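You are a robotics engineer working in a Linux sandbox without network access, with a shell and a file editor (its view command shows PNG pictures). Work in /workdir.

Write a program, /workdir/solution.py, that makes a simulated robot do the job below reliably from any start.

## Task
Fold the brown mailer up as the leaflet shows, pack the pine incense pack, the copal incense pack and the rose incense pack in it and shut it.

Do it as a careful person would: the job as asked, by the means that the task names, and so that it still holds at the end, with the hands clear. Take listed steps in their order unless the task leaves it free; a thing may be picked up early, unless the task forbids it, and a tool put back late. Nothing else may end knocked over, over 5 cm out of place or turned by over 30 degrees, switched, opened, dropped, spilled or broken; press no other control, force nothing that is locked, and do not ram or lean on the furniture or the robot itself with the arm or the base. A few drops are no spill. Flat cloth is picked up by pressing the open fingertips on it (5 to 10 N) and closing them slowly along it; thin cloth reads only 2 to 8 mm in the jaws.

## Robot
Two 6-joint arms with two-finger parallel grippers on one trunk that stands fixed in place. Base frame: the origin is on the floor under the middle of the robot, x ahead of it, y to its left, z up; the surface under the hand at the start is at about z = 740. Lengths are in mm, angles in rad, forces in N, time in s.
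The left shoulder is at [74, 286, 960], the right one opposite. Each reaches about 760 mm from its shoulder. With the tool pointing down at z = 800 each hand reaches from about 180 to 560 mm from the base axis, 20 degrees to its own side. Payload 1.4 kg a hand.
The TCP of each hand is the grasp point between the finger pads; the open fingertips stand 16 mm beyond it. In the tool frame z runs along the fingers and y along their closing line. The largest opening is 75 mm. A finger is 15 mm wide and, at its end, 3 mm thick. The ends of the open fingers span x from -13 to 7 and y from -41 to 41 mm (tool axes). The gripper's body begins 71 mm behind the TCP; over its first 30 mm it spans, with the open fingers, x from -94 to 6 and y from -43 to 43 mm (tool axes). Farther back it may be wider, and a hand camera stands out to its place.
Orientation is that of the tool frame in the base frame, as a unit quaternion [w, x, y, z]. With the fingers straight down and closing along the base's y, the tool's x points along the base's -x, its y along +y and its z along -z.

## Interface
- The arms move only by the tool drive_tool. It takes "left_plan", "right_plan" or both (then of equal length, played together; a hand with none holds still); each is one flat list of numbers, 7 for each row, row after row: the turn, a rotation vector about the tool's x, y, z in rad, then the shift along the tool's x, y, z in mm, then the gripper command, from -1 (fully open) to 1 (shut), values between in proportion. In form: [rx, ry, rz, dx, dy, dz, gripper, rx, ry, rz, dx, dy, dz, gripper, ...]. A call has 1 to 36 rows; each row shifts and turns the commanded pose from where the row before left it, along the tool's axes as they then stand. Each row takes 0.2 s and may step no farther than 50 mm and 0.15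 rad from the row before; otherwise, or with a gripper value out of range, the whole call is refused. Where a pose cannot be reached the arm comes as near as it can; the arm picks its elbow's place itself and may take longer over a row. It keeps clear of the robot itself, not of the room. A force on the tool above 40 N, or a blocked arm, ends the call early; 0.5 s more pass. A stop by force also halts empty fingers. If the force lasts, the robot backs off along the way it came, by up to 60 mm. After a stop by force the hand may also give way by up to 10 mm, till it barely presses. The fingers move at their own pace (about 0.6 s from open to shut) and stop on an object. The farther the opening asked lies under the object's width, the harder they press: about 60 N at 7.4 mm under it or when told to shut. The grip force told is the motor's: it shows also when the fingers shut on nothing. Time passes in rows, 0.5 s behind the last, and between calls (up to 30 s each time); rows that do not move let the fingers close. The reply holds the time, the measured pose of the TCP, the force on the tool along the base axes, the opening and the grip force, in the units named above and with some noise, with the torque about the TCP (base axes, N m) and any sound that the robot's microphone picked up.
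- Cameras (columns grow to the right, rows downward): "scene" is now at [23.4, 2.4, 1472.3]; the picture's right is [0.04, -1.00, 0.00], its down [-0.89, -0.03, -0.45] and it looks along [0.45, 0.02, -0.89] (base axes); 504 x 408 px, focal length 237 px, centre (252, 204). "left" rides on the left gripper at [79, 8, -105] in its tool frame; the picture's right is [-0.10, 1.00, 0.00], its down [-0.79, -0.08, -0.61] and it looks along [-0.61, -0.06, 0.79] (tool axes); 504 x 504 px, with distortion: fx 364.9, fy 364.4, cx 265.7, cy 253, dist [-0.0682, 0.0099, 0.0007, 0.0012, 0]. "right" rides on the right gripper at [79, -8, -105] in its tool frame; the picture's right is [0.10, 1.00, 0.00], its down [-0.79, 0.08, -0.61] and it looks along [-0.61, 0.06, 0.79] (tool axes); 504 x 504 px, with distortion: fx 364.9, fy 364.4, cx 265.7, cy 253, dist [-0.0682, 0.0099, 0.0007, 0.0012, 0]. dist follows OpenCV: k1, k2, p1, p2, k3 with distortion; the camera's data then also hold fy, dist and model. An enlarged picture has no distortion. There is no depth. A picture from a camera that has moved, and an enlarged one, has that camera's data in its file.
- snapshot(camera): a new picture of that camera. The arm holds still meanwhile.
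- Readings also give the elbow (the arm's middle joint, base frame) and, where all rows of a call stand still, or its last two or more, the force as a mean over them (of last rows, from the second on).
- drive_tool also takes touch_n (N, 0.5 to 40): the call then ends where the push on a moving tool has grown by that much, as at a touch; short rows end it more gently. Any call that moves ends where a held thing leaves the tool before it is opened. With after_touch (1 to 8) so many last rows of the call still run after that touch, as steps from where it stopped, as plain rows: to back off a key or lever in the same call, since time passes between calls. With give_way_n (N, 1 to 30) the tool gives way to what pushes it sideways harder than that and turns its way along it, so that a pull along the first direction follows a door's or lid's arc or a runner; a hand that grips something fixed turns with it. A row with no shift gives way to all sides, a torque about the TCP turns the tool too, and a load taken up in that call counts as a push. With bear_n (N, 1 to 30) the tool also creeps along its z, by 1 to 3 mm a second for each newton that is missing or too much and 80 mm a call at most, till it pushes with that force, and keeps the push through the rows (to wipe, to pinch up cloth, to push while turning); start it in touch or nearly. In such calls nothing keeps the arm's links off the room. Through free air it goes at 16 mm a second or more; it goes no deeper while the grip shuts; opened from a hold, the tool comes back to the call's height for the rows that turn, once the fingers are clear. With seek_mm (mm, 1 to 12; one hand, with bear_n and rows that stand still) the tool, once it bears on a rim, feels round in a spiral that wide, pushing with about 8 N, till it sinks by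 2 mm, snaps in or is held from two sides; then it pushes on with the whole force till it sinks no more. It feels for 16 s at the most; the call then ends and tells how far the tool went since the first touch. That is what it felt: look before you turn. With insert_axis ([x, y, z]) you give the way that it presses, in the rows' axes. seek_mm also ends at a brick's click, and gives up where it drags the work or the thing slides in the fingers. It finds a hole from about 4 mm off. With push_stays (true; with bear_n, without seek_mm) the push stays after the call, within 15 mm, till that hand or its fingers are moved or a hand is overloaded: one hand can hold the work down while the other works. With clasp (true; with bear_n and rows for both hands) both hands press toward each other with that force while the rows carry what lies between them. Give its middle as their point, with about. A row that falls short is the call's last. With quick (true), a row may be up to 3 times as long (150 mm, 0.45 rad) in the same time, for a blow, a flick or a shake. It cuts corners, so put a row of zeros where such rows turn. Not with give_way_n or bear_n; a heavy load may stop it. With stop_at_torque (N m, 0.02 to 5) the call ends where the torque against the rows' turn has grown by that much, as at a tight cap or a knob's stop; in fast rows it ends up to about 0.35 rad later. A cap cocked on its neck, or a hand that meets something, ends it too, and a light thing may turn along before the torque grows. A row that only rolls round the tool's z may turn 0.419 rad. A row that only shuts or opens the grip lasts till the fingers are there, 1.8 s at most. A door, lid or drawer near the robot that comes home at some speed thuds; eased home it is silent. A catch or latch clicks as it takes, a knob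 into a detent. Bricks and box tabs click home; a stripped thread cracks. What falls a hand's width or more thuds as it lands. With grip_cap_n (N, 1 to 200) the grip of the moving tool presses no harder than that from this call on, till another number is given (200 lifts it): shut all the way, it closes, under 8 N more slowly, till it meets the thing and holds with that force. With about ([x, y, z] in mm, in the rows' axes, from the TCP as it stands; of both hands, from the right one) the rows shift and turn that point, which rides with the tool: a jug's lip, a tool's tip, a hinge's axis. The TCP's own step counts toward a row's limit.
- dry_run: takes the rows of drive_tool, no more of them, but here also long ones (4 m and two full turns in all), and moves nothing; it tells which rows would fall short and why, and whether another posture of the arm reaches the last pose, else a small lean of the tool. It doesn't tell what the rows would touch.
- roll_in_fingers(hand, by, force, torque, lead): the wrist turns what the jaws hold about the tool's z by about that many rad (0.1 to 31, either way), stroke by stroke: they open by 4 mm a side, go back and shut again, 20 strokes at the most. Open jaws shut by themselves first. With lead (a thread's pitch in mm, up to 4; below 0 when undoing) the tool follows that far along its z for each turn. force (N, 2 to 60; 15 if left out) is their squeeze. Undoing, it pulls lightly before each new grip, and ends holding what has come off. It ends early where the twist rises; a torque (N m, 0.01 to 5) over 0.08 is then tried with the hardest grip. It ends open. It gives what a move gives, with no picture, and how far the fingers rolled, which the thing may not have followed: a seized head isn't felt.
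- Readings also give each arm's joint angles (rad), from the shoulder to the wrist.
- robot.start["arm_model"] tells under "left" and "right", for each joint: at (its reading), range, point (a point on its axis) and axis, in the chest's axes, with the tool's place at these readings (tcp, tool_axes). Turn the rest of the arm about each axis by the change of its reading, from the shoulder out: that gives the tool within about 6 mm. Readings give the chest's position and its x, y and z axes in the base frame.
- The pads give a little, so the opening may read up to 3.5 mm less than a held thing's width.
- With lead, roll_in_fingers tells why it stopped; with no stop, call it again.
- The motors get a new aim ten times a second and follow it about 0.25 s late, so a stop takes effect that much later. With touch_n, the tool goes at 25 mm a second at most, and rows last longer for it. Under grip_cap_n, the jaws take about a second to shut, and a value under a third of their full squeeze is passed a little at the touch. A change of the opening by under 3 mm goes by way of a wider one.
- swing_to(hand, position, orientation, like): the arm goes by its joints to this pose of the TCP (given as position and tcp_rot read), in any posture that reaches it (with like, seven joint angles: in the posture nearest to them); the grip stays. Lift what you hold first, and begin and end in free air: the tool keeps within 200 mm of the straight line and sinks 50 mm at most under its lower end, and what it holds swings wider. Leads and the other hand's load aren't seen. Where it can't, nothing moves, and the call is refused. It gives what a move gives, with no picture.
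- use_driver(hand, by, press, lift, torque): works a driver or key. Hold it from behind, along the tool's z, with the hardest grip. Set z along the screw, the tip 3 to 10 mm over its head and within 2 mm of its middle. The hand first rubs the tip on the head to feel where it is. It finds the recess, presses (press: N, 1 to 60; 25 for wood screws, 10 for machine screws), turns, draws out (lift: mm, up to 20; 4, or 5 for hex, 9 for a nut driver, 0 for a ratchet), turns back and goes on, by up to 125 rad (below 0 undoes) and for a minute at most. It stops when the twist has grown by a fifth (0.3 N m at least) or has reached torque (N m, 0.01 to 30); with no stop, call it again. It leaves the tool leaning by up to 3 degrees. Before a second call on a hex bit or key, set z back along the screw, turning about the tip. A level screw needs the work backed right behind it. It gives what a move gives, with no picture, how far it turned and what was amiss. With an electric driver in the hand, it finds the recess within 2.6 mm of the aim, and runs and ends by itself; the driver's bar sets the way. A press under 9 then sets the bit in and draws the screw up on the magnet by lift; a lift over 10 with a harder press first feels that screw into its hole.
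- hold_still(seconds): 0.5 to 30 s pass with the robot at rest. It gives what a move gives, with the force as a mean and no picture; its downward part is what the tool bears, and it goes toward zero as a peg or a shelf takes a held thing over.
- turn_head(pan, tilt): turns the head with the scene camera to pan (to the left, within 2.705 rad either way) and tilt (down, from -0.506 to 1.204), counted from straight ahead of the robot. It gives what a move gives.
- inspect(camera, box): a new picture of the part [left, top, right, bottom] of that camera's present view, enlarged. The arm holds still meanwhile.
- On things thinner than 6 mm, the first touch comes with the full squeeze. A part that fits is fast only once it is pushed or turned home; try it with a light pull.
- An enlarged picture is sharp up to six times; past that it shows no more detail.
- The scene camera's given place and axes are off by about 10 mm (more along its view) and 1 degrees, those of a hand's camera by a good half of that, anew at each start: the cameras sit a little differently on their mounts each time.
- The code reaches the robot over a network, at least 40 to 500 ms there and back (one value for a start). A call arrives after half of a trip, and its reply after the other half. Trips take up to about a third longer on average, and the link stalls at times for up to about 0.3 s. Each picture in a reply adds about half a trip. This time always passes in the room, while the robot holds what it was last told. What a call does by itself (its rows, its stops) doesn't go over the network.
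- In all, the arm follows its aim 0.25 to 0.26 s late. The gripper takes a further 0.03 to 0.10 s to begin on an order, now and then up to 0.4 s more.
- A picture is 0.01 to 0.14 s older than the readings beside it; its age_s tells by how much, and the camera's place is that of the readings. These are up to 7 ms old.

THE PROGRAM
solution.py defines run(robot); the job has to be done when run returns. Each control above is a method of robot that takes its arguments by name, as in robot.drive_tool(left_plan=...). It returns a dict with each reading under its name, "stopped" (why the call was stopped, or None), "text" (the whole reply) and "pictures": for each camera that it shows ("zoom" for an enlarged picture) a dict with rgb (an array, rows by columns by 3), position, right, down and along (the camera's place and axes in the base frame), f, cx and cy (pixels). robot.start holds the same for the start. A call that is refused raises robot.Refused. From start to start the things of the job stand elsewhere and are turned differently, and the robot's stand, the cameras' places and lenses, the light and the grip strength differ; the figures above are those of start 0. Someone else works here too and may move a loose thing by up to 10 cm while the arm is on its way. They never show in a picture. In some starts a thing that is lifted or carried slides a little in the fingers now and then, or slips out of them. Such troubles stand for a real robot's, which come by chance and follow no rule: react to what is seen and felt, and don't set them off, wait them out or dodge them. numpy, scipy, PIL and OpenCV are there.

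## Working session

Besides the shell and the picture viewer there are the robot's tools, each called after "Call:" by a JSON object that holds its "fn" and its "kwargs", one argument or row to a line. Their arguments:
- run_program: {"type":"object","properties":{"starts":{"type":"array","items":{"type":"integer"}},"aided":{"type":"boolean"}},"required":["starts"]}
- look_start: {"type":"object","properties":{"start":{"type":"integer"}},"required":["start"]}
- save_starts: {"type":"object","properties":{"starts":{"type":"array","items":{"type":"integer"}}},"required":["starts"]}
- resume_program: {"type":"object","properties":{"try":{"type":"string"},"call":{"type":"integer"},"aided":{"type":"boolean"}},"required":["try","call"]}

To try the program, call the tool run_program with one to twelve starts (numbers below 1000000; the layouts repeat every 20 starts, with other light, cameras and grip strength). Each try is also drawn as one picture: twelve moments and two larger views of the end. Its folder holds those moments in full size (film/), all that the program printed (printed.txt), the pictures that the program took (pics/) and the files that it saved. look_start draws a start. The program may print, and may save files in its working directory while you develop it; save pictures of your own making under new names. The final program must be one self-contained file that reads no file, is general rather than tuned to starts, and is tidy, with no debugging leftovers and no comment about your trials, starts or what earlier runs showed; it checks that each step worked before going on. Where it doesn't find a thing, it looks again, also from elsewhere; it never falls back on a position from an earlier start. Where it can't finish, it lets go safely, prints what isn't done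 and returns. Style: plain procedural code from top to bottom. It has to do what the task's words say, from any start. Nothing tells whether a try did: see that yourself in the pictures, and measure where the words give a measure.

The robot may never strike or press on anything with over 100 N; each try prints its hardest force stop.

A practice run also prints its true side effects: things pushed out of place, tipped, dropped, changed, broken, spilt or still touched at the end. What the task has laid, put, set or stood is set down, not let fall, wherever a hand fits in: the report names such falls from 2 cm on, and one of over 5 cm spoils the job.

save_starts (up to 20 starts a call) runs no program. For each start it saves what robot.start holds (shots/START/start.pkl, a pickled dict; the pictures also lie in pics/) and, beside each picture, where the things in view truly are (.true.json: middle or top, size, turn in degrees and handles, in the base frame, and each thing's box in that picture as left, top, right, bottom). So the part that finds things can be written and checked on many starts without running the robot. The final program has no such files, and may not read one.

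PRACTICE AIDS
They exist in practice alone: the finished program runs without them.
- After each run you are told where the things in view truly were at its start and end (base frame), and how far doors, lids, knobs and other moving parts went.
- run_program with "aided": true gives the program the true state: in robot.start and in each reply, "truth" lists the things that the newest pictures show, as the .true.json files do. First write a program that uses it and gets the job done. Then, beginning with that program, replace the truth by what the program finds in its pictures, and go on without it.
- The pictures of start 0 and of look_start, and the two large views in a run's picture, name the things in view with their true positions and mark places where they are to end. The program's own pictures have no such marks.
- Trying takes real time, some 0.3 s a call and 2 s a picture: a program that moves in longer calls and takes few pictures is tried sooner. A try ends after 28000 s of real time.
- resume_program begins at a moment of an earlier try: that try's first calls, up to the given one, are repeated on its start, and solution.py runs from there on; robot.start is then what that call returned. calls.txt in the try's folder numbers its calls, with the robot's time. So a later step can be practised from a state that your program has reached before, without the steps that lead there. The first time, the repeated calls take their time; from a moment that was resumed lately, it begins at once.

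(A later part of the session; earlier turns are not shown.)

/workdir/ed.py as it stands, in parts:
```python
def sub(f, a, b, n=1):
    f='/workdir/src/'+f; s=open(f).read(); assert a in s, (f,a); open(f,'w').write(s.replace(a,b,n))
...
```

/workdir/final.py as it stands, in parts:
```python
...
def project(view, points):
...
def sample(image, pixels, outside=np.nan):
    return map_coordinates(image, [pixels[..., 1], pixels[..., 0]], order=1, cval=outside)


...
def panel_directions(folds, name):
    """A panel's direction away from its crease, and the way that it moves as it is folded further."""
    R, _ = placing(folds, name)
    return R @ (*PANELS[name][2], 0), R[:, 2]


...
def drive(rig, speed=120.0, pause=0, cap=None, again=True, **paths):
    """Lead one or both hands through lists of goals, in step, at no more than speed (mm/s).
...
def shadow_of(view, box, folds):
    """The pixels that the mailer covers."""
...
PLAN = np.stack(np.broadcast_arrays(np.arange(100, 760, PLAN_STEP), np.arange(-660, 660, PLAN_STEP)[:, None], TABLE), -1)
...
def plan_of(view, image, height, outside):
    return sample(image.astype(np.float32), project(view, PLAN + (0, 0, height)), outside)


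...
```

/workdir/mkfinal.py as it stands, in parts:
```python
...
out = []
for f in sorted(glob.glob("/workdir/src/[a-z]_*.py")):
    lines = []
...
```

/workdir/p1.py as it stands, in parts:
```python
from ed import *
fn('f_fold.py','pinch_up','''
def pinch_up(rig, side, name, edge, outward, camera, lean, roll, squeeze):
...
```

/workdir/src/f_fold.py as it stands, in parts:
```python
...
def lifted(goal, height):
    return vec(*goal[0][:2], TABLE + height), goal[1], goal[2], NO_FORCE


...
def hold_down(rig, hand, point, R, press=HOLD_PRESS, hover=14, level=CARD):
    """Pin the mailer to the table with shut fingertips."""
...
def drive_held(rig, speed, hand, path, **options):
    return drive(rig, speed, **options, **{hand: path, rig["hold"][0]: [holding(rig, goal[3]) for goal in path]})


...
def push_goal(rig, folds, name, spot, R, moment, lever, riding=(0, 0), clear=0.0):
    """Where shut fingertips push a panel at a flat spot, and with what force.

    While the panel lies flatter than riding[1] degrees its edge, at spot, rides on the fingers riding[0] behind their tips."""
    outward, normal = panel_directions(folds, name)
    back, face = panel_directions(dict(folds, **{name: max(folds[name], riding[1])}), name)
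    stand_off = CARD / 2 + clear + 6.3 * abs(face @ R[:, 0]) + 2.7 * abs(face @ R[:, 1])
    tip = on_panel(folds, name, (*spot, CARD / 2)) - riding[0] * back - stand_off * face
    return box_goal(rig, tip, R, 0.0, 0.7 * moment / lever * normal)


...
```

```bash
cd /workdir && grep -n "outline_score" -A8 src/*.py | head -30; awk 'length>140 {print FILENAME": "FNR": "$0}' final.py; grep -n "#" final.py | cut -c1-170
```

```text
src/b_see.py:177:def outline_score(view, kinds, box, margin=7):
src/b_see.py-178-    local, outward = outline_points(12)
src/b_see.py-179-    inner, outer = in_room(box, local - margin * outward), in_room(box, local + margin * outward)
src/b_see.py-180-    return (sample(kinds, project(view, inner), 0) - sample(kinds, project(view, outer), 0)).mean() / 2
src/b_see.py-181-
src/b_see.py-182-
src/b_see.py-183-def search_blank(view):
src/b_see.py-184-    """Rough place of the flat blank in a view from above, and how well it matches."""
src/b_see.py-185-    xs, ys = np.arange(0, 900, 4.0), np.arange(-600, 600, 4.0)
final.py: 824:         parts += [(tip + R @ (0, y, -8), tip + R @ (x, y, -90), 16) for x in (0, -40, -80) for y in np.linspace(-0.5, 0.5, 3) * rig["goal"][hand][2]]
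final.py: 867:                 tries = np.arange(-3, 4) * (8, 8, 3)[k] if k < 3 else np.arange(-3, 4) * 12 if scale < 1 else np.r_[0, np.arange(-6, 115, 12) - x[k]]
final.py: 1048:         drive(rig, 60, pause=2, **{hand: [(*rig["goal"][hand][:3], rig["goal"][hand][3] + np.clip(0.11 * lag, -2, 2))] for hand, lag in lags.items()})
final.py: 1051:     drive(rig, 110, **{hand: [goal, moved(rig, hand, goal, (0, 6, 12)), moved(rig, hand, goal, (0, 14, 80))] for hand, goal in stood.items()})
final.py: 1240: SEATING = ((8.8, 20, 14), (8.8, 26, 14), (8.8, 31, 14), (13, 31, 14), (8.8, 31, 17), (13, 33, 12), (7.5, 33, 14), (13, 34, 17), (8.8, 34, 11))
final.py: 1311:     drive_held(rig, 90, "left", [lid_corner_goal(rig, "left", angle, crease_moment("back", rest, angle)) for angle in np.linspace(rest, 78, 5)])
final.py: 1343:     way = [lifted(front_grip(dict(rig, box=a + (b - a) * share)), CARD + 9) for a, b in zip(places, places[1:]) for share in np.linspace(0, 1, 7)]
final.py: 1435:     pale = sample(view["rgb"][..., 2].astype(np.float32), project(view, in_room(place, np.stack([end * along, across, 0 * along + PACK[2]], -1))), 0)
final.py: 1448:     beyond = sample(likeness, project(view, in_room(place, [[[(end * x, y, 8) for y in (-6, 0, 6)] for x in range(88, 136, 4)] for end in (-1, 1)])), 0)
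final.py: 1538:     drive(rig, 140, pause=1, **{hand: [pack_goal(hand, at, lean, height, gap) for at, height in ((seen, 4), (seen, 30), (off_plate(seen), 36), (off_plate(seen), 70))]})
final.py: 1543:     drive(rig, 180, **{hand: [pack_goal(hand, at, lean, height, 0.0) for at, height in ((off_plate(place), 60), (off_plate(place), 34), (place, 28))]})
final.py: 1580:     bare = plan_of(view, ((abs(r - g) < 0.11) & (abs(r - b) < 0.16) & (g < 0.55)) | (shadow_of(view, rig["box"], rig["folds"]) > 0), 0, 0) > 0.5
final.py: 1609:         cost = 0.8 * np.maximum(away - 495, 0) + 0.5 * np.maximum(290 - PLAN[..., 0], 0) + 0.03 * far + 0.2 * abs(heading) - np.minimum(margin, 70)
final.py: 1652:         packs = [place for place in packs_in(view, rig["packs"]) if (abs(in_box(rig["box"], (*place[:2], 0))[:2]) > (85, 135)).any()][:count]
final.py: 1982:     hold_down(rig, *{"left": ("right", (15, -20), leaning("right", 29, 98, 108)), "right": ("left", (0, 25), leaning("left", 28, 95, 95))}[side])
11:# ---------------------------------------------------------------- geometry (mm, degrees)
68:# ---------------------------------------------------------------- arm kinematics
106:# Balls (centre in tool axes from the fingertips, radius) that stand for the hand behind its fingers.
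143:# ---------------------------------------------------------------- pictures
200:# ---------------------------------------------------------------- the mailer
201:# Box axes: x from the front wall to the lid, y to the left, z up, origin under the floor's middle.
202:# A panel is (parent, a point of its crease, its direction away from the crease, its outline), all as laid flat.
378:# ---------------------------------------------------------------- where the arms truly are
379:# An arm's calibration: joint offsets [0:6], sag of joints 2 to 5 [6:10], turn [10:13] and shift [13:16]
380:# of its foot, turn [16:19] and shift [19:22] of its camera on the mount.
470:# ---------------------------------------------------------------- moving
471:# A goal for a hand is (fingertip point, tool axes, opening, force that the tips exert), truly, in the room.
672:# ---------------------------------------------------------------- finding the blank, calibrating on it
755:# ---------------------------------------------------------------- following the mailer as it is folded
916:# ---------------------------------------------------------------- folding: shared means
917:# Places and directions are written for the left side and mirrored for the right.
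1074:        # The inner fingertip has to bear its share, or it slides when the jaws shut; the wrist's torque tells.
1083:        # The jaws slope by the card's thickness if the outer fingertip stands on the table.
1144:# ---------------------------------------------------------------- folding the tray
1232:# The roll of a side wall: the folds of outer wall, top and inner wall; how far from its crease one fingertip touches
1233:# the inner wall; the hand's lean and opening; the force that it exerts (inwards, upwards).
1239:# Seating the rolled wall with the palm: the jaws' opening, the push and the hand's tilt.
1375:# ---------------------------------------------------------------- finding the packs
1376:# A pack's place is (x, y, turn of its length).
1490:# ---------------------------------------------------------------- moving packs
1718:# ---------------------------------------------------------------- shutting the lid
1826:# The way down: the folds of lid and tuck flap, the near fingertip's distance from their crease, the hand's lean,
1827:# its opening and its push (backwards, downwards).
1855:            # The lid has slipped back and the flap's edge is caught in the jaws.
1887:# ---------------------------------------------------------------- the job
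```

```bash
cd /workdir && cp final.py /tmp/before.py && cat > /tmp/p.py <<'E'
import glob, re
from ed import *
def wrap(line_start, at):
    for f in glob.glob('/workdir/src/[a-z]_*.py'):
        L = open(f).read().split("\n")
        for i, l in enumerate(L):
            if line_start in l and at in l and len(l) > 135:
                k = l.index(at); head = l[:k].rstrip()
                stack = []
                for j, ch in enumerate(head):
                    if ch in "([{": stack.append(j)
                    elif ch in ")]}": stack.pop()
                assert stack, l
                L[i] = head + "\n" + " " * (stack[-1] + 1) + l[k:]
                open(f, "w").write("\n".join(L)); return
    print("not found", line_start)
wrap("parts += [(tip", "for x in (0, -40")
wrap("drive(rig, 60, pause=2, **{hand: [(*rig", "for hand, lag in")
wrap("drive(rig, 110, **{hand: [goal, moved", "for hand, goal in stood")
wrap("SEATING = ", "(13, 33, 12)")
wrap('drive_held(rig, 90, "left", [lid_corner_goal', "for angle in")
wrap("way = [lifted(front_grip", "for a, b in zip")
wrap("pale = sample(", "project(view, in_room")
wrap("beyond = sample(", "for end in (-1, 1)")
wrap("drive(rig, 140, pause=1, **{hand: [pack_goal", "for at, height in")
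wrap("drive(rig, 180, **{hand: [pack_goal", "for at, height in")
wrap("packs = [place for place in packs_in", "if (abs(in_box")
wrap("hold_down(rig, *{", '"right": ("left"')
sub('e_track.py','tries = np.arange(-3, 4) * (8, 8, 3)[k] if k < 3 else np.arange(-3, 4) * 12 if scale < 1 else np.r_[0, np.arange(-6, 115, 12) - x[k]]',
 'tries = (np.arange(-3, 4) * (8, 8, 3)[k] if k < 3 else np.arange(-3, 4) * 12 if scale < 1\n                         else np.r_[0, np.arange(-6, 115, 12) - x[k]])')
sub('h_pack.py','''    bare = plan_of(view, ((abs(r - g) < 0.11) & (abs(r - b) < 0.16) & (g < 0.55)) | (shadow_of(view, rig["box"], rig["folds"]) > 0), 0, 0) > 0.5''',
'''    bare = plan_of(view, ((abs(r - g) < 0.11) & (abs(r - b) < 0.16) & (g < 0.55))
                   | (shadow_of(view, rig["box"], rig["folds"]) > 0), 0, 0) > 0.5''')
sub('h_pack.py','''        cost = 0.8 * np.maximum(away - 495, 0) + 0.5 * np.maximum(290 - PLAN[..., 0], 0) + 0.03 * far + 0.2 * abs(heading) - np.minimum(margin, 70)''',
'''        cost = (0.8 * np.maximum(away - 495, 0) + 0.5 * np.maximum(290 - PLAN[..., 0], 0)
                + 0.03 * far + 0.2 * abs(heading) - np.minimum(margin, 70))''')
s=open('/workdir/src/b_see.py').read(); a=s.index("def outline_score"); b=s.index("def search_blank"); open('/workdir/src/b_see.py','w').write(s[:a]+s[b:])
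sub('f_fold.py','    outward, normal = panel_directions(folds, name)\n    back, face','    _, normal = panel_directions(folds, name)\n    back, face')
E
PYTHONPATH=. python3 /tmp/p.py; ./mk.sh ef.py && python3 fake.py 300 -20 0 0 2>&1 | tail -15; python3 mkfinal.py; diff /tmp/before.py final.py | grep -c . ; cp -r src src_082
```

```text
  ?? stand_aside:1008 review:1951 | lreach 3 J6 @0/2
== folding the tuck flap 579
  ?? fold_tuck:1835 with_front_held:1775 | lreach 5 J5 @2/10
  ?? fold_tuck:1835 with_front_held:1775 | lreach -15 J4 @8/10
== lowering the lid 619
  ?? travel:635 lower_lid:1879 | lreach -0 J6 @17/18
  ?? lower_lid:1880 attempt:1943 | lreach -0 J6 @1/2
  ?? lower_lid:1886 attempt:1943 | lreach -0 J6 @0/2; rpanel -1 finger59/tuck @1/2
  ?? lower_lid:1886 attempt:1943 | lreach -0 J6 @0/1
  ?? lower_lid:1898 attempt:1943 | lreach -0 J6 @0/4; rpanel -0 rail/tuck @3/4
  ?? lower_lid:1898 attempt:1943 | lreach -0 J6 @0/2; rpanel -5 rail/tuck @1/2
  ?? stand_aside:1008 review:1951 | lreach -0 J6 @0/5
== front {'lid': 92, 'front': 81} 650
== front {'lid': 92, 'front': 90} 689
fake ok, 689 s, 379 calls
2146 lines; longest [134, 134, 134, 134, 134, 135, 136, 137, 137, 138, 139, 139]
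undefined set()
86
```

Call:
{"fn": "run_program", "kwargs": {
  "starts": [260,261,262,263,264,265,266,267,268,269,270,271]
}}

```text
start 260: the program ran to its end; ended at 1059 s after 529 calls; force stops 1, the hardest at 40 N; side effects: none; picture: runs/082_start260/film.png
truly, at the start (base frame, mm): brown mailer middle [307.0, -18.0, 741.0], turned -89.0 degrees; pine incense pack middle [286.0, 317.0, 748.0], turned -98.0 degrees; brown mailer inside top [311.0, -18.0, 743.0], turned -89.0 degrees; copal incense pack middle [499.0, -243.0, 748.0], turned -89.0 degrees; rose incense pack middle [408.0, -350.0, 748.0], turned 74.0 degrees; brown mailer left front ear middle [224.0, 112.0, 741.0], turned to -0.0 degrees (shut 90.0, open 0.0); brown mailer front wall middle [224.0, -19.0, 741.0], turned to -0.0 degrees (shut 90.0, open 0.0); brown mailer left outer wall middle [305.0, 131.0, 741.0], turned to -0.0 degrees (shut 90.0, open 0.0); brown mailer left wall top middle [305.0, 170.0, 741.0], turned to -0.0 degrees (shut 90.0, open 0.0); brown mailer left back ear middle [387.0, 114.0, 741.0], turned to 0.0 degrees (shut 90.0, open 0.0); brown mailer back wall middle [390.0, -17.0, 741.0], turned to -0.0 degrees (shut 90.0, open 0.0); brown mailer right outer wall middle [309.0, -167.0, 741.0], turned to -0.0 degrees (shut 90.0, open 0.0); brown mailer left inner wall middle [304.0, 208.0, 741.0], turned to -0.0 degrees (shut 90.0, open 0.0); brown mailer right wall top middle [309.0, -205.0, 741.0], turned to -0.0 degrees (shut 90.0, open 0.0); brown mailer right front ear middle [227.0, -149.0, 741.0], turned to -0.0 degrees (shut 90.0, open 0.0); brown mailer right inner wall middle [309.0, -243.0, 741.0], turned to -0.0 degrees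 (shut 90.0, open 0.0)
truly, at the end (base frame, mm): brown mailer middle [377.0, 0.0, 741.0], turned -97.0 degrees; pine incense pack middle [401.0, 7.0, 751.0], turned 173.0 degrees; mould wall middle [327.0, -505.0, 763.0], turned -90.0 degrees; mould wall middle [358.0, -505.0, 763.0], turned -90.0 degrees; mould wall middle [296.0, -505.0, 763.0], turned -90.0 degrees; rammer middle [396.0, -505.0, 771.0], turned -90.0 degrees; mould wall middle [265.0, -505.0, 763.0], turned -90.0 degrees; parts rack middle [370.0, -505.0, 749.0], turned -90.0 degrees; rammer middle [436.0, -505.0, 771.0], turned -90.0 degrees; brown mailer right wall top middle [363.0, -110.0, 813.0], turned to 86.1 degrees (shut 90.0, open 0.0); rammer middle [476.0, -505.0, 771.0], turned -90.0 degrees; brown mailer left wall top middle [391.0, 109.0, 813.0], turned to 87.1 degrees (shut 90.0, open 0.0); brown mailer right outer wall middle [363.0, -113.0, 777.0], turned to 89.6 degrees (shut 90.0, open 0.0); brown mailer left front ear middle [360.0, 113.0, 777.0], turned to 89.4 degrees (shut 90.0, open 0.0); brown mailer right front ear middle [333.0, -106.0, 777.0], turned to 89.4 degrees (shut 90.0, open 0.0); brown mailer right inner wall middle [364.0, -106.0, 778.0], turned to 93.3 degrees (shut 90.0, open 0.0)
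truly, parts that move: brown mailer left front ear turns from 90 (shut) to 0 (open) degrees: -0 at the start, -0 to 109.9 on the way, 89.4 at the end; brown mailer front wall turns from 90 (shut) to 0 (open) degrees: -0 at the start, -0 to 108.3 on the way, 84.1 at the end; brown mailer left outer wall turns from 90 (shut) to 0 (open) degrees: -0 at the start, -0.1 to 90.1 on the way, 89.6 at the end; brown mailer left wall top turns from 90 (shut) to 0 (open) degrees: -0 at the start, -2.4 to 90.2 on the way, 87.1 at the end; brown mailer left back ear turns from 90 (shut) to 0 (open) degrees: 0 at the start, 0 to 113 on the way, 89.4 at the end; brown mailer back wall turns from 90 (shut) to 0 (open) degrees: -0 at the start, -0.4 to 106.2 on the way, 91 at the end; brown mailer right outer wall turns from 90 (shut) to 0 (open) degrees: -0 at the start, -0.2 to 90.1 on the way, 89.6 at the end; brown mailer left inner wall turns from 90 (shut) to 0 (open) degrees: -0 at the start, -0 to 149.1 on the way, 92.3 at the end
The mailer is folded, packed and shut.

start 261: the program ran to its end; ended at 648 s after 318 calls; force stops 2, the hardest at 40 N; side effects: none; picture: runs/082_start261/film.png
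truly, at the start (base frame, mm): brown mailer middle [293.0, 70.0, 741.0], turned -98.0 degrees; pine incense pack middle [364.0, 391.0, 748.0], turned -75.0 degrees; brown mailer inside top [297.0, 69.0, 743.0], turned -98.0 degrees; copal incense pack middle [475.0, -159.0, 748.0], turned -84.0 degrees; rose incense pack middle [424.0, -254.0, 748.0], turned 80.0 degrees; brown mailer right back ear middle [355.0, -72.0, 741.0], turned to 0.0 degrees (shut 90.0, open 0.0); brown mailer left back ear middle [393.0, 187.0, 741.0], turned to 0.0 degrees (shut 90.0, open 0.0); brown mailer left outer wall middle [315.0, 217.0, 741.0], turned to -0.0 degrees (shut 90.0, open 0.0); brown mailer right outer wall middle [272.0, -78.0, 741.0], turned to -0.0 degrees (shut 90.0, open 0.0); brown mailer right wall top middle [266.0, -116.0, 741.0], turned to -0.0 degrees (shut 90.0, open 0.0); brown mailer left wall top middle [320.0, 255.0, 741.0], turned to -0.0 degrees (shut 90.0, open 0.0); brown mailer right inner wall middle [261.0, -154.0, 741.0], turned to -0.0 degrees (shut 90.0, open 0.0); brown mailer left inner wall middle [326.0, 293.0, 741.0], turned to -0.0 degrees (shut 90.0, open 0.0); brown mailer right lid wing middle [437.0, -80.0, 741.0], turned to 0.0 degrees (shut 90.0, open 0.0); brown mailer left front ear middle [231.0, 211.0, 741.0], turned to -0.0 degrees (shut 90.0, open 0.0); brown mailer left lid wing middle [473.0, 173.0, 741.0], turned to 0.0 degrees (shut 90.0, open 0.0)
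truly, at the end (base frame, mm): brown mailer middle [381.0, -200.0, 756.0], turned 165.0 degrees; pine incense pack middle [364.0, 391.0, 748.0], turned -75.0 degrees; brown mailer inside top [380.0, -204.0, 756.0], turned 165.0 degrees; copal incense pack middle [638.0, -157.0, 748.0], turned -77.0 degrees; rose incense pack middle [650.0, -222.0, 748.0], turned 88.0 degrees; brown mailer tuck flap middle [324.0, -411.0, 831.0], turned to 0.4 degrees (shut 90.0, open 0.0); brown mailer lid middle [342.0, -344.0, 795.0], turned to -1.1 degrees (shut 90.0, open 0.0); brown mailer right lid wing middle [219.0, -310.0, 795.0], turned to 0.0 degrees (shut 90.0, open 0.0); brown mailer right wall top middle [269.0, -192.0, 824.0], turned to 79.1 degrees (shut 90.0, open 0.0); mould wall middle [327.0, -405.0, 763.0], turned -90.0 degrees; mould wall middle [296.0, -405.0, 763.0], turned -90.0 degrees; mould wall middle [358.0, -406.0, 763.0], turned -90.0 degrees; mould wall middle [265.0, -405.0, 763.0], turned -90.0 degrees; brown mailer back wall middle [361.0, -274.0, 758.0], turned to 45.5 degrees (shut 90.0, open 0.0); rammer middle [396.0, -405.0, 771.0], turned -90.0 degrees; brown mailer left lid wing middle [466.0, -376.0, 795.0], turned to -0.0 degrees (shut 90.0, open 0.0)
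truly, parts that move: brown mailer right back ear turns from 90 (shut) to 0 (open) degrees: 0 at the start, 0 to 111.1 on the way, 89.1 at the end; brown mailer left back ear turns from 90 (shut) to 0 (open) degrees: 0 at the start, 0 to 110.2 on the way, 89.1 at the end; brown mailer left outer wall turns from 90 (shut) to 0 (open) degrees: -0 at the start, -0.1 to 90.1 on the way, 89.5 at the end; brown mailer right outer wall turns from 90 (shut) to 0 (open) degrees: -0 at the start, -0.1 to 90.2 on the way, 89.6 at the end; brown mailer right wall top turns from 90 (shut) to 0 (open) degrees: -0 at the start, -2.1 to 82.7 on the way, 79.1 at the end; brown mailer left wall top turns from 90 (shut) to 0 (open) degrees: -0 at the start, -1.6 to 90.3 on the way, 81.4 at the end; brown mailer right inner wall turns from 90 (shut) to 0 (open) degrees: -0 at the start, -0 to 149.7 on the way, 100.2 at the end; brown mailer left inner wall turns from 90 (shut) to 0 (open) degrees: -0 at the start, -0 to 147 on the way, 97.9 at the end
square_walls was cut short: the front wall didn't snap upright
square_walls was cut short: stopped in row 4 (right hand): the arm was blocked (hand on something outside); the commanded pose is now the measured one
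square_walls was cut short: the front wall didn't snap upright
Stopped: the mailer isn't seen in the shape that it should have
Not done: squaring the tray, packing the incense, folding the wings and the tuck flap, shutting the lid

start 262: the program ran to its end; ended at 830 s after 487 calls; force stops 1, the hardest at 40 N; side effects: none; picture: runs/082_start262/film.png
truly, at the start (base frame, mm): brown mailer middle [278.0, -76.0, 741.0], turned -118.0 degrees; pine incense pack middle [237.0, 232.0, 748.0], turned -112.0 degrees; brown mailer inside top [282.0, -78.0, 743.0], turned -118.0 degrees; copal incense pack middle [495.0, -312.0, 748.0], turned 92.0 degrees; rose incense pack middle [464.0, -369.0, 748.0], turned -91.0 degrees; brown mailer left front ear middle [267.0, 77.0, 741.0], turned to -0.0 degrees (shut 90.0, open 0.0); brown mailer left outer wall middle [347.0, 56.0, 741.0], turned to -0.0 degrees (shut 90.0, open 0.0); brown mailer front wall middle [205.0, -38.0, 741.0], turned to -0.0 degrees (shut 90.0, open 0.0); brown mailer left wall top middle [365.0, 90.0, 741.0], turned to -0.0 degrees (shut 90.0, open 0.0); brown mailer left back ear middle [411.0, 2.0, 741.0], turned to 0.0 degrees (shut 90.0, open 0.0); brown mailer left inner wall middle [383.0, 124.0, 741.0], turned to -0.0 degrees (shut 90.0, open 0.0); brown mailer right back ear middle [290.0, -230.0, 741.0], turned to 0.0 degrees (shut 90.0, open 0.0); brown mailer right lid wing middle [364.0, -265.0, 741.0], turned to 0.0 degrees (shut 90.0, open 0.0); brown mailer back wall middle [352.0, -115.0, 741.0], turned to -0.0 degrees (shut 90.0, open 0.0); brown mailer right outer wall middle [210.0, -208.0, 741.0], turned to -0.0 degrees (shut 90.0, open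 0.0); brown mailer right wall top middle [192.0, -243.0, 741.0], turned to -0.0 degrees (shut 90.0, open 0.0)
truly, at the end (base frame, mm): brown mailer middle [385.0, -11.0, 741.0], turned -94.0 degrees; pine incense pack middle [392.0, -20.0, 751.0], turned 177.0 degrees; brown mailer inside top [389.0, -11.0, 743.0], turned -94.0 degrees; mould wall middle [327.0, -555.0, 763.0], turned -90.0 degrees; mould wall middle [358.0, -555.0, 763.0], turned -90.0 degrees; mould wall middle [296.0, -555.0, 763.0], turned -90.0 degrees; brown mailer right wall top middle [378.0, -121.0, 813.0], turned to 88.9 degrees (shut 90.0, open 0.0); mould wall middle [265.0, -555.0, 763.0], turned -90.0 degrees; rammer middle [396.0, -555.0, 771.0], turned -90.0 degrees; brown mailer left wall top middle [393.0, 99.0, 813.0], turned to 88.3 degrees (shut 90.0, open 0.0); parts rack middle [370.0, -555.0, 749.0], turned -90.0 degrees; brown mailer right outer wall middle [378.0, -124.0, 777.0], turned to 89.6 degrees (shut 90.0, open 0.0); brown mailer right front ear middle [347.0, -119.0, 778.0], turned to 89.3 degrees (shut 90.0, open 0.0); rammer middle [436.0, -555.0, 771.0], turned -90.0 degrees; brown mailer left front ear middle [362.0, 101.0, 778.0], turned to 89.3 degrees (shut 90.0, open 0.0); brown mailer right inner wall middle [378.0, -117.0, 778.0], turned to 90.5 degrees (shut 90.0, open 0.0)
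truly, parts that move: brown mailer left front ear turns from 90 (shut) to 0 (open) degrees: -0 at the start, -0 to 114.7 on the way, 89.3 at the end; brown mailer left outer wall turns from 90 (shut) to 0 (open) degrees: -0 at the start, -0.1 to 90.1 on the way, 89.6 at the end; brown mailer front wall turns from 90 (shut) to 0 (open) degrees: -0 at the start, -0 to 109.2 on the way, 83.5 at the end; brown mailer left wall top turns from 90 (shut) to 0 (open) degrees: -0 at the start, -1.6 to 90.5 on the way, 88.3 at the end; brown mailer left back ear turns from 90 (shut) to 0 (open) degrees: 0 at the start, -0.2 to 120.9 on the way, 89.4 at the end; brown mailer left inner wall turns from 90 (shut) to 0 (open) degrees: -0 at the start, -0 to 146.7 on the way, 91.1 at the end; brown mailer right back ear turns from 90 (shut) to 0 (open) degrees: 0 at the start, 0 to 112.5 on the way, 89.4 at the end; brown mailer right lid wing turns from 90 (shut) to 0 (open) degrees: 0 at the start, 0 to 172 on the way, 91 at the end
The mailer is folded, packed and shut.

start 263: the program ran to its end; ended at 946 s after 517 calls; force stops 1, the hardest at 40 N; side effects: none; picture: runs/082_start263/film.png
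truly, at the start (base frame, mm): brown mailer middle [362.0, -10.0, 741.0], turned -93.0 degrees; pine incense pack middle [450.0, 313.0, 748.0], turned -72.0 degrees; brown mailer inside top [366.0, -10.0, 743.0], turned -93.0 degrees; copal incense pack middle [530.0, -226.0, 748.0], turned -79.0 degrees; rose incense pack middle [392.0, -311.0, 748.0], turned -89.0 degrees; brown mailer right wall top middle [353.0, -198.0, 741.0], turned to -0.0 degrees (shut 90.0, open 0.0); brown mailer right outer wall middle [355.0, -159.0, 741.0], turned to -0.0 degrees (shut 90.0, open 0.0); brown mailer right inner wall middle [352.0, -236.0, 741.0], turned to -0.0 degrees (shut 90.0, open 0.0); brown mailer right front ear middle [275.0, -137.0, 741.0], turned to -0.0 degrees (shut 90.0, open 0.0); brown mailer right back ear middle [437.0, -145.0, 741.0], turned to 0.0 degrees (shut 90.0, open 0.0); brown mailer left front ear middle [286.0, 124.0, 741.0], turned to -0.0 degrees (shut 90.0, open 0.0); brown mailer front wall middle [279.0, -6.0, 741.0], turned to -0.0 degrees (shut 90.0, open 0.0); brown mailer right lid wing middle [519.0, -145.0, 741.0], turned to 0.0 degrees (shut 90.0, open 0.0); brown mailer left outer wall middle [369.0, 139.0, 741.0], turned to -0.0 degrees (shut 90.0, open 0.0); brown mailer left wall top middle [370.0, 177.0, 741.0], turned to -0.0 degrees (shut 90.0, open 0.0); brown mailer back wall middle [445.0, -14.0, 741.0], turned to -0.0 degrees (shut 90.0, open 0.0)
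truly, at the end (base frame, mm): brown mailer middle [373.0, 7.0, 741.0], turned -94.0 degrees; pine incense pack middle [380.0, 8.0, 751.0], turned 175.0 degrees; mould wall middle [315.0, -455.0, 763.0], turned -90.0 degrees; mould wall middle [346.0, -455.0, 763.0], turned -90.0 degrees; mould wall middle [377.0, -455.0, 763.0], turned -90.0 degrees; mould wall middle [408.0, -455.0, 763.0], turned -90.0 degrees; parts rack middle [420.0, -455.0, 749.0], turned -90.0 degrees; rammer middle [446.0, -455.0, 771.0], turned -90.0 degrees; rammer middle [486.0, -455.0, 771.0], turned -90.0 degrees; brown mailer right wall top middle [365.0, -103.0, 812.0], turned to 91.4 degrees (shut 90.0, open 0.0); brown mailer left wall top middle [381.0, 117.0, 813.0], turned to 87.3 degrees (shut 90.0, open 0.0); brown mailer left front ear middle [351.0, 119.0, 777.0], turned to 89.4 degrees (shut 90.0, open 0.0); brown mailer right outer wall middle [365.0, -106.0, 777.0], turned to 89.6 degrees (shut 90.0, open 0.0); brown mailer right front ear middle [335.0, -101.0, 777.0], turned to 89.4 degrees (shut 90.0, open 0.0); brown mailer left outer wall middle [381.0, 120.0, 777.0], turned to 89.6 degrees (shut 90.0, open 0.0); rammer middle [526.0, -455.0, 771.0], turned -90.0 degrees
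truly, parts that move: brown mailer right wall top turns from 90 (shut) to 0 (open) degrees: -0 at the start, -2.3 to 92.4 on the way, 91.4 at the end; brown mailer right outer wall turns from 90 (shut) to 0 (open) degrees: -0 at the start, -0.2 to 90.1 on the way, 89.6 at the end; brown mailer right inner wall turns from 90 (shut) to 0 (open) degrees: -0 at the start, -0 to 143.3 on the way, 88 at the end; brown mailer right front ear turns from 90 (shut) to 0 (open) degrees: -0 at the start, -0 to 112.6 on the way, 89.4 at the end; brown mailer right back ear turns from 90 (shut) to 0 (open) degrees: 0 at the start, 0 to 112.8 on the way, 89.4 at the end; brown mailer left front ear turns from 90 (shut) to 0 (open) degrees: -0 at the start, -0.1 to 114 on the way, 89.4 at the end; brown mailer front wall turns from 90 (shut) to 0 (open) degrees: -0 at the start, -0 to 110 on the way, 84.4 at the end; brown mailer right lid wing turns from 90 (shut) to 0 (open) degrees: 0 at the start, 0 to 172 on the way, 93.3 at the end
The mailer is folded, packed and shut.

start 264: the program ran to its end; ended at 999 s after 539 calls; force stops 1, the hardest at 40 N; side effects: none; picture: runs/082_start264/film.png
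truly, at the start (base frame, mm): brown mailer middle [353.0, -4.0, 741.0], turned -89.0 degrees; pine incense pack middle [460.0, 311.0, 748.0], turned -107.0 degrees; brown mailer inside top [357.0, -3.0, 743.0], turned -89.0 degrees; copal incense pack middle [556.0, -210.0, 748.0], turned -102.0 degrees; rose incense pack middle [509.0, -299.0, 748.0], turned 102.0 degrees; brown mailer right front ear middle [275.0, -136.0, 741.0], turned to -0.0 degrees (shut 90.0, open 0.0); brown mailer right outer wall middle [356.0, -152.0, 741.0], turned to -0.0 degrees (shut 90.0, open 0.0); brown mailer right wall top middle [357.0, -191.0, 741.0], turned to -0.0 degrees (shut 90.0, open 0.0); brown mailer right inner wall middle [358.0, -229.0, 741.0], turned to -0.0 degrees (shut 90.0, open 0.0); brown mailer right back ear middle [437.0, -133.0, 741.0], turned to 0.0 degrees (shut 90.0, open 0.0); brown mailer left front ear middle [270.0, 126.0, 741.0], turned to -0.0 degrees (shut 90.0, open 0.0); brown mailer front wall middle [271.0, -5.0, 741.0], turned to -0.0 degrees (shut 90.0, open 0.0); brown mailer left outer wall middle [351.0, 145.0, 741.0], turned to -0.0 degrees (shut 90.0, open 0.0); brown mailer left wall top middle [350.0, 184.0, 741.0], turned to -0.0 degrees (shut 90.0, open 0.0); brown mailer left inner wall middle [349.0, 222.0, 741.0], turned to -0.0 degrees (shut 90.0, open 0.0); brown mailer left back ear middle [432.0, 129.0, 741.0], turned to 0.0 degrees (shut 90.0, open 0.0)
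truly, at the end (base frame, mm): brown mailer middle [372.0, 3.0, 741.0], turned -93.0 degrees; pine incense pack middle [378.0, 3.0, 751.0], turned 177.0 degrees; mould wall middle [346.0, -455.0, 763.0], turned -90.0 degrees; mould wall middle [315.0, -455.0, 763.0], turned -90.0 degrees; mould wall middle [377.0, -455.0, 763.0], turned -90.0 degrees; mould wall middle [408.0, -455.0, 763.0], turned -90.0 degrees; rammer middle [446.0, -455.0, 771.0], turned -90.0 degrees; parts rack middle [420.0, -455.0, 749.0], turned -90.0 degrees; rammer middle [486.0, -455.0, 771.0], turned -90.0 degrees; brown mailer right wall top middle [366.0, -108.0, 813.0], turned to 88.5 degrees (shut 90.0, open 0.0); brown mailer left wall top middle [377.0, 113.0, 813.0], turned to 88.2 degrees (shut 90.0, open 0.0); rammer middle [526.0, -455.0, 771.0], turned -90.0 degrees; brown mailer right outer wall middle [366.0, -111.0, 777.0], turned to 89.6 degrees (shut 90.0, open 0.0); brown mailer left front ear middle [346.0, 114.0, 778.0], turned to 89.3 degrees (shut 90.0, open 0.0); brown mailer right front ear middle [335.0, -106.0, 778.0], turned to 89.3 degrees (shut 90.0, open 0.0); brown mailer left outer wall middle [377.0, 116.0, 777.0], turned to 89.6 degrees (shut 90.0, open 0.0)
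truly, parts that move: brown mailer right front ear turns from 90 (shut) to 0 (open) degrees: -0 at the start, -0 to 112.7 on the way, 89.3 at the end; brown mailer right outer wall turns from 90 (shut) to 0 (open) degrees: -0 at the start, -0.2 to 90.1 on the way, 89.6 at the end; brown mailer right wall top turns from 90 (shut) to 0 (open) degrees: -0 at the start, -2.5 to 89.5 on the way, 88.5 at the end; brown mailer right inner wall turns from 90 (shut) to 0 (open) degrees: -0 at the start, -0 to 149 on the way, 90.9 at the end; brown mailer right back ear turns from 90 (shut) to 0 (open) degrees: 0 at the start, 0 to 116.3 on the way, 89.4 at the end; brown mailer left front ear turns from 90 (shut) to 0 (open) degrees: -0 at the start, -0 to 114.6 on the way, 89.3 at the end; brown mailer front wall turns from 90 (shut) to 0 (open) degrees: -0 at the start, -0 to 107.9 on the way, 82.8 at the end; brown mailer left outer wall turns from 90 (shut) to 0 (open) degrees: -0 at the start, -0.2 to 90.2 on the way, 89.6 at the end
The mailer is folded, packed and shut.

start 265: the program ran to its end; ended at 902 s after 538 calls; force stops 0; side effects: none; picture: runs/082_start265/film.png
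truly, at the start (base frame, mm): brown mailer middle [337.0, 71.0, 741.0], turned -64.0 degrees; pine incense pack middle [410.0, 349.0, 748.0], turned -62.0 degrees; brown mailer inside top [340.0, 72.0, 743.0], turned -64.0 degrees; copal incense pack middle [548.0, -174.0, 748.0], turned -74.0 degrees; rose incense pack middle [443.0, -265.0, 748.0], turned -85.0 degrees; brown mailer left back ear middle [353.0, 224.0, 741.0], turned to 0.0 degrees (shut 90.0, open 0.0); mould wall middle [315.0, -455.0, 763.0], turned -90.0 degrees; brown mailer left outer wall middle [272.0, 205.0, 741.0], turned to -0.0 degrees (shut 90.0, open 0.0); mould wall middle [346.0, -455.0, 763.0], turned -90.0 degrees; brown mailer back wall middle [412.0, 107.0, 741.0], turned to -0.0 degrees (shut 90.0, open 0.0); brown mailer left lid wing middle [428.0, 257.0, 741.0], turned to 0.0 degrees (shut 90.0, open 0.0); brown mailer left wall top middle [255.0, 240.0, 741.0], turned to -0.0 degrees (shut 90.0, open 0.0); mould wall middle [377.0, -455.0, 763.0], turned -90.0 degrees; brown mailer lid middle [485.0, 142.0, 741.0], turned to -0.0 degrees (shut 90.0, open 0.0); mould wall middle [408.0, -455.0, 763.0], turned -90.0 degrees; brown mailer left inner wall middle [239.0, 274.0, 741.0], turned to -0.0 degrees (shut 90.0, open 0.0)
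truly, at the end (base frame, mm): brown mailer middle [383.0, 3.0, 741.0], turned -94.0 degrees; pine incense pack middle [387.0, -5.0, 751.0], turned 176.0 degrees; mould wall middle [346.0, -455.0, 763.0], turned -90.0 degrees; mould wall middle [315.0, -455.0, 763.0], turned -90.0 degrees; mould wall middle [377.0, -455.0, 763.0], turned -90.0 degrees; mould wall middle [408.0, -455.0, 763.0], turned -90.0 degrees; rammer middle [446.0, -455.0, 771.0], turned -90.0 degrees; parts rack middle [420.0, -455.0, 749.0], turned -90.0 degrees; rammer middle [486.0, -455.0, 771.0], turned -90.0 degrees; brown mailer right wall top middle [375.0, -107.0, 813.0], turned to 87.5 degrees (shut 90.0, open 0.0); brown mailer left wall top middle [391.0, 113.0, 813.0], turned to 86.9 degrees (shut 90.0, open 0.0); rammer middle [526.0, -455.0, 771.0], turned -90.0 degrees; brown mailer left front ear middle [359.0, 115.0, 778.0], turned to 89.3 degrees (shut 90.0, open 0.0); brown mailer right outer wall middle [375.0, -110.0, 777.0], turned to 89.6 degrees (shut 90.0, open 0.0); brown mailer left outer wall middle [391.0, 116.0, 777.0], turned to 89.6 degrees (shut 90.0, open 0.0); brown mailer right front ear middle [344.0, -105.0, 778.0], turned to 89.3 degrees (shut 90.0, open 0.0)
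truly, parts that move: brown mailer left back ear turns from 90 (shut) to 0 (open) degrees: 0 at the start, 0 to 118.4 on the way, 89.4 at the end; brown mailer left outer wall turns from 90 (shut) to 0 (open) degrees: -0 at the start, -0.1 to 91.5 on the way, 89.6 at the end; brown mailer back wall turns from 90 (shut) to 0 (open) degrees: -0 at the start, -0.4 to 106.2 on the way, 91.1 at the end; brown mailer left lid wing turns from 90 (shut) to 0 (open) degrees: 0 at the start, 0 to 172 on the way, 90.4 at the end; brown mailer left wall top turns from 90 (shut) to 0 (open) degrees: -0 at the start, -2.8 to 88 on the way, 86.9 at the end; brown mailer lid turns from 90 (shut) to 0 (open) degrees: -0 at the start, -4.8 to 91.9 on the way, 91.6 at the end; brown mailer left inner wall turns from 90 (shut) to 0 (open) degrees: -0 at the start, -0 to 143.1 on the way, 92.5 at the end; brown mailer left front ear turns from 90 (shut) to 0 (open) degrees: -0 at the start, -0 to 115.5 on the way, 89.3 at the end
The mailer is folded, packed and shut.

start 266: the program ran to its end; ended at 915 s after 517 calls; force stops 2, the hardest at 40 N; side effects: none; picture: runs/082_start266/film.png
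truly, at the start (base frame, mm): brown mailer middle [357.0, 61.0, 741.0], turned -95.0 degrees; pine incense pack middle [392.0, 395.0, 748.0], turned -60.0 degrees; brown mailer inside top [361.0, 60.0, 743.0], turned -95.0 degrees; copal incense pack middle [500.0, -152.0, 748.0], turned -90.0 degrees; rose incense pack middle [519.0, -214.0, 748.0], turned -89.0 degrees; mould wall middle [346.0, -405.0, 763.0], turned -90.0 degrees; mould wall middle [377.0, -405.0, 763.0], turned -90.0 degrees; mould wall middle [315.0, -405.0, 763.0], turned -90.0 degrees; mould wall middle [408.0, -405.0, 763.0], turned -90.0 degrees; rammer middle [446.0, -405.0, 771.0], turned -90.0 degrees; parts rack middle [420.0, -405.0, 749.0], turned -90.0 degrees; brown mailer left outer wall middle [370.0, 209.0, 741.0], turned to -0.0 degrees (shut 90.0, open 0.0); brown mailer left front ear middle [287.0, 198.0, 741.0], turned to -0.0 degrees (shut 90.0, open 0.0); brown mailer left wall top middle [373.0, 248.0, 741.0], turned to -0.0 degrees (shut 90.0, open 0.0); brown mailer left inner wall middle [376.0, 286.0, 741.0], turned to -0.0 degrees (shut 90.0, open 0.0); rammer middle [486.0, -405.0, 771.0], turned -90.0 degrees
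truly, at the end (base frame, mm): brown mailer middle [388.0, 3.0, 741.0], turned -94.0 degrees; pine incense pack middle [406.0, 16.0, 751.0], turned 174.0 degrees; copal incense pack middle [391.0, 7.0, 767.0], turned -8.0 degrees; mould wall middle [346.0, -405.0, 763.0], turned -90.0 degrees; mould wall middle [315.0, -405.0, 763.0], turned -90.0 degrees; mould wall middle [377.0, -405.0, 763.0], turned -90.0 degrees; mould wall middle [408.0, -405.0, 763.0], turned -90.0 degrees; rammer middle [446.0, -405.0, 771.0], turned -90.0 degrees; parts rack middle [420.0, -405.0, 749.0], turned -90.0 degrees; rammer middle [486.0, -405.0, 771.0], turned -90.0 degrees; rammer middle [526.0, -405.0, 771.0], turned -90.0 degrees; brown mailer right wall top middle [379.0, -107.0, 813.0], turned to 86.3 degrees (shut 90.0, open 0.0); brown mailer left wall top middle [396.0, 113.0, 813.0], turned to 86.9 degrees (shut 90.0, open 0.0); brown mailer left front ear middle [366.0, 115.0, 777.0], turned to 89.4 degrees (shut 90.0, open 0.0); brown mailer right outer wall middle [379.0, -110.0, 777.0], turned to 89.6 degrees (shut 90.0, open 0.0); brown mailer right front ear middle [349.0, -105.0, 777.0], turned to 89.4 degrees (shut 90.0, open 0.0)
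truly, parts that move: brown mailer left outer wall turns from 90 (shut) to 0 (open) degrees: -0 at the start, -0.1 to 90.2 on the way, 89.6 at the end; brown mailer left front ear turns from 90 (shut) to 0 (open) degrees: -0 at the start, -0 to 110.5 on the way, 89.4 at the end; brown mailer left wall top turns from 90 (shut) to 0 (open) degrees: -0 at the start, -2 to 91.4 on the way, 86.9 at the end; brown mailer left inner wall turns from 90 (shut) to 0 (open) degrees: -0 at the start, -0 to 144.9 on the way, 92.5 at the end; brown mailer front wall turns from 90 (shut) to 0 (open) degrees: -0 at the start, -0 to 109.1 on the way, 84.6 at the end; brown mailer back wall turns from 90 (shut) to 0 (open) degrees: -0 at the start, -0.4 to 105.6 on the way, 91 at the end; brown mailer left back ear turns from 90 (shut) to 0 (open) degrees: 0 at the start, 0 to 115.6 on the way, 89.4 at the end; brown mailer right front ear turns from 90 (shut) to 0 (open) degrees: -0 at the start, -0 to 110 on the way, 89.4 at the end
The mailer is folded, packed and shut.

start 267: the program ran to its end; ended at 840 s after 489 calls; force stops 0; side effects: none; picture: runs/082_start267/film.png
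truly, at the start (base frame, mm): brown mailer middle [365.0, 4.0, 741.0], turned -93.0 degrees; pine incense pack middle [397.0, 336.0, 748.0], turned -79.0 degrees; brown mailer inside top [369.0, 4.0, 743.0], turned -93.0 degrees; copal incense pack middle [611.0, -210.0, 748.0], turned -64.0 degrees; rose incense pack middle [531.0, -310.0, 748.0], turned 91.0 degrees; mould wall middle [315.0, -455.0, 763.0], turned -90.0 degrees; mould wall middle [346.0, -455.0, 763.0], turned -90.0 degrees; brown mailer left front ear middle [290.0, 138.0, 741.0], turned to -0.0 degrees (shut 90.0, open 0.0); mould wall middle [377.0, -455.0, 763.0], turned -90.0 degrees; brown mailer front wall middle [282.0, 8.0, 741.0], turned to 0.0 degrees (shut 90.0, open 0.0); brown mailer left outer wall middle [372.0, 153.0, 741.0], turned to -0.0 degrees (shut 90.0, open 0.0); mould wall middle [408.0, -455.0, 763.0], turned -90.0 degrees; brown mailer left wall top middle [374.0, 192.0, 741.0], turned to -0.0 degrees (shut 90.0, open 0.0); rammer middle [446.0, -455.0, 771.0], turned -90.0 degrees; parts rack middle [420.0, -455.0, 749.0], turned -90.0 degrees; brown mailer left inner wall middle [375.0, 229.0, 741.0], turned to -0.0 degrees (shut 90.0, open 0.0)
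truly, at the end (base frame, mm): brown mailer middle [377.0, 4.0, 741.0], turned -94.0 degrees; pine incense pack middle [385.0, 4.0, 751.0], turned 175.0 degrees; copal incense pack middle [378.0, 4.0, 767.0], turned -5.0 degrees; mould wall middle [346.0, -455.0, 763.0], turned -90.0 degrees; mould wall middle [315.0, -455.0, 763.0], turned -90.0 degrees; mould wall middle [377.0, -455.0, 763.0], turned -90.0 degrees; mould wall middle [408.0, -455.0, 763.0], turned -90.0 degrees; rammer middle [446.0, -455.0, 771.0], turned -90.0 degrees; parts rack middle [420.0, -455.0, 749.0], turned -90.0 degrees; rammer middle [486.0, -455.0, 771.0], turned -90.0 degrees; brown mailer right wall top middle [368.0, -106.0, 813.0], turned to 88.0 degrees (shut 90.0, open 0.0); brown mailer left wall top middle [385.0, 114.0, 813.0], turned to 87.7 degrees (shut 90.0, open 0.0); rammer middle [526.0, -455.0, 771.0], turned -90.0 degrees; brown mailer left front ear middle [355.0, 116.0, 777.0], turned to 89.4 degrees (shut 90.0, open 0.0); brown mailer right outer wall middle [368.0, -110.0, 777.0], turned to 89.6 degrees (shut 90.0, open 0.0); brown mailer left outer wall middle [385.0, 117.0, 777.0], turned to 89.6 degrees (shut 90.0, open 0.0)
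truly, parts that move: brown mailer left front ear turns from 90 (shut) to 0 (open) degrees: -0 at the start, -0 to 114 on the way, 89.4 at the end; brown mailer front wall turns from 90 (shut) to 0 (open) degrees: 0 at the start, 0 to 110 on the way, 84.7 at the end; brown mailer left outer wall turns from 90 (shut) to 0 (open) degrees: -0 at the start, -0.2 to 90.1 on the way, 89.6 at the end; brown mailer left wall top turns from 90 (shut) to 0 (open) degrees: -0 at the start, -2.6 to 88.7 on the way, 87.7 at the end; brown mailer left inner wall turns from 90 (shut) to 0 (open) degrees: -0 at the start, -0 to 144.6 on the way, 91.7 at the end; brown mailer right inner wall turns from 90 (shut) to 0 (open) degrees: -0 at the start, -0 to 147.3 on the way, 91.5 at the end; brown mailer right wall top turns from 90 (shut) to 0 (open) degrees: -0 at the start, -1.8 to 88.9 on the way, 88 at the end; brown mailer left back ear turns from 90 (shut) to 0 (open) degrees: 0 at the start, 0 to 118.7 on the way, 89.4 at the end
The mailer is folded, packed and shut.

start 268: the program ran to its end; ended at 1271 s after 581 calls; force stops 1, the hardest at 40 N; side effects: none; picture: runs/082_start268/film.png
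truly, at the start (base frame, mm): brown mailer middle [307.0, 23.0, 741.0], turned -80.0 degrees; pine incense pack middle [469.0, 274.0, 748.0], turned -106.0 degrees; brown mailer inside top [311.0, 24.0, 743.0], turned -80.0 degrees; copal incense pack middle [509.0, -172.0, 748.0], turned -78.0 degrees; rose incense pack middle [535.0, -289.0, 748.0], turned 65.0 degrees; brown mailer left outer wall middle [280.0, 170.0, 741.0], turned to -0.0 degrees (shut 90.0, open 0.0); brown mailer left back ear middle [364.0, 166.0, 741.0], turned to 0.0 degrees (shut 90.0, open 0.0); mould wall middle [315.0, -455.0, 763.0], turned -90.0 degrees; brown mailer left wall top middle [273.0, 208.0, 741.0], turned to -0.0 degrees (shut 90.0, open 0.0); mould wall middle [346.0, -455.0, 763.0], turned -90.0 degrees; brown mailer left front ear middle [203.0, 137.0, 741.0], turned to -0.0 degrees (shut 90.0, open 0.0); brown mailer left inner wall middle [267.0, 245.0, 741.0], turned to -0.0 degrees (shut 90.0, open 0.0); brown mailer back wall middle [388.0, 38.0, 741.0], turned to -0.0 degrees (shut 90.0, open 0.0); mould wall middle [377.0, -455.0, 763.0], turned -90.0 degrees; brown mailer left lid wing middle [445.0, 178.0, 741.0], turned to 0.0 degrees (shut 90.0, open 0.0); brown mailer front wall middle [225.0, 8.0, 741.0], turned to -0.0 degrees (shut 90.0, open 0.0)
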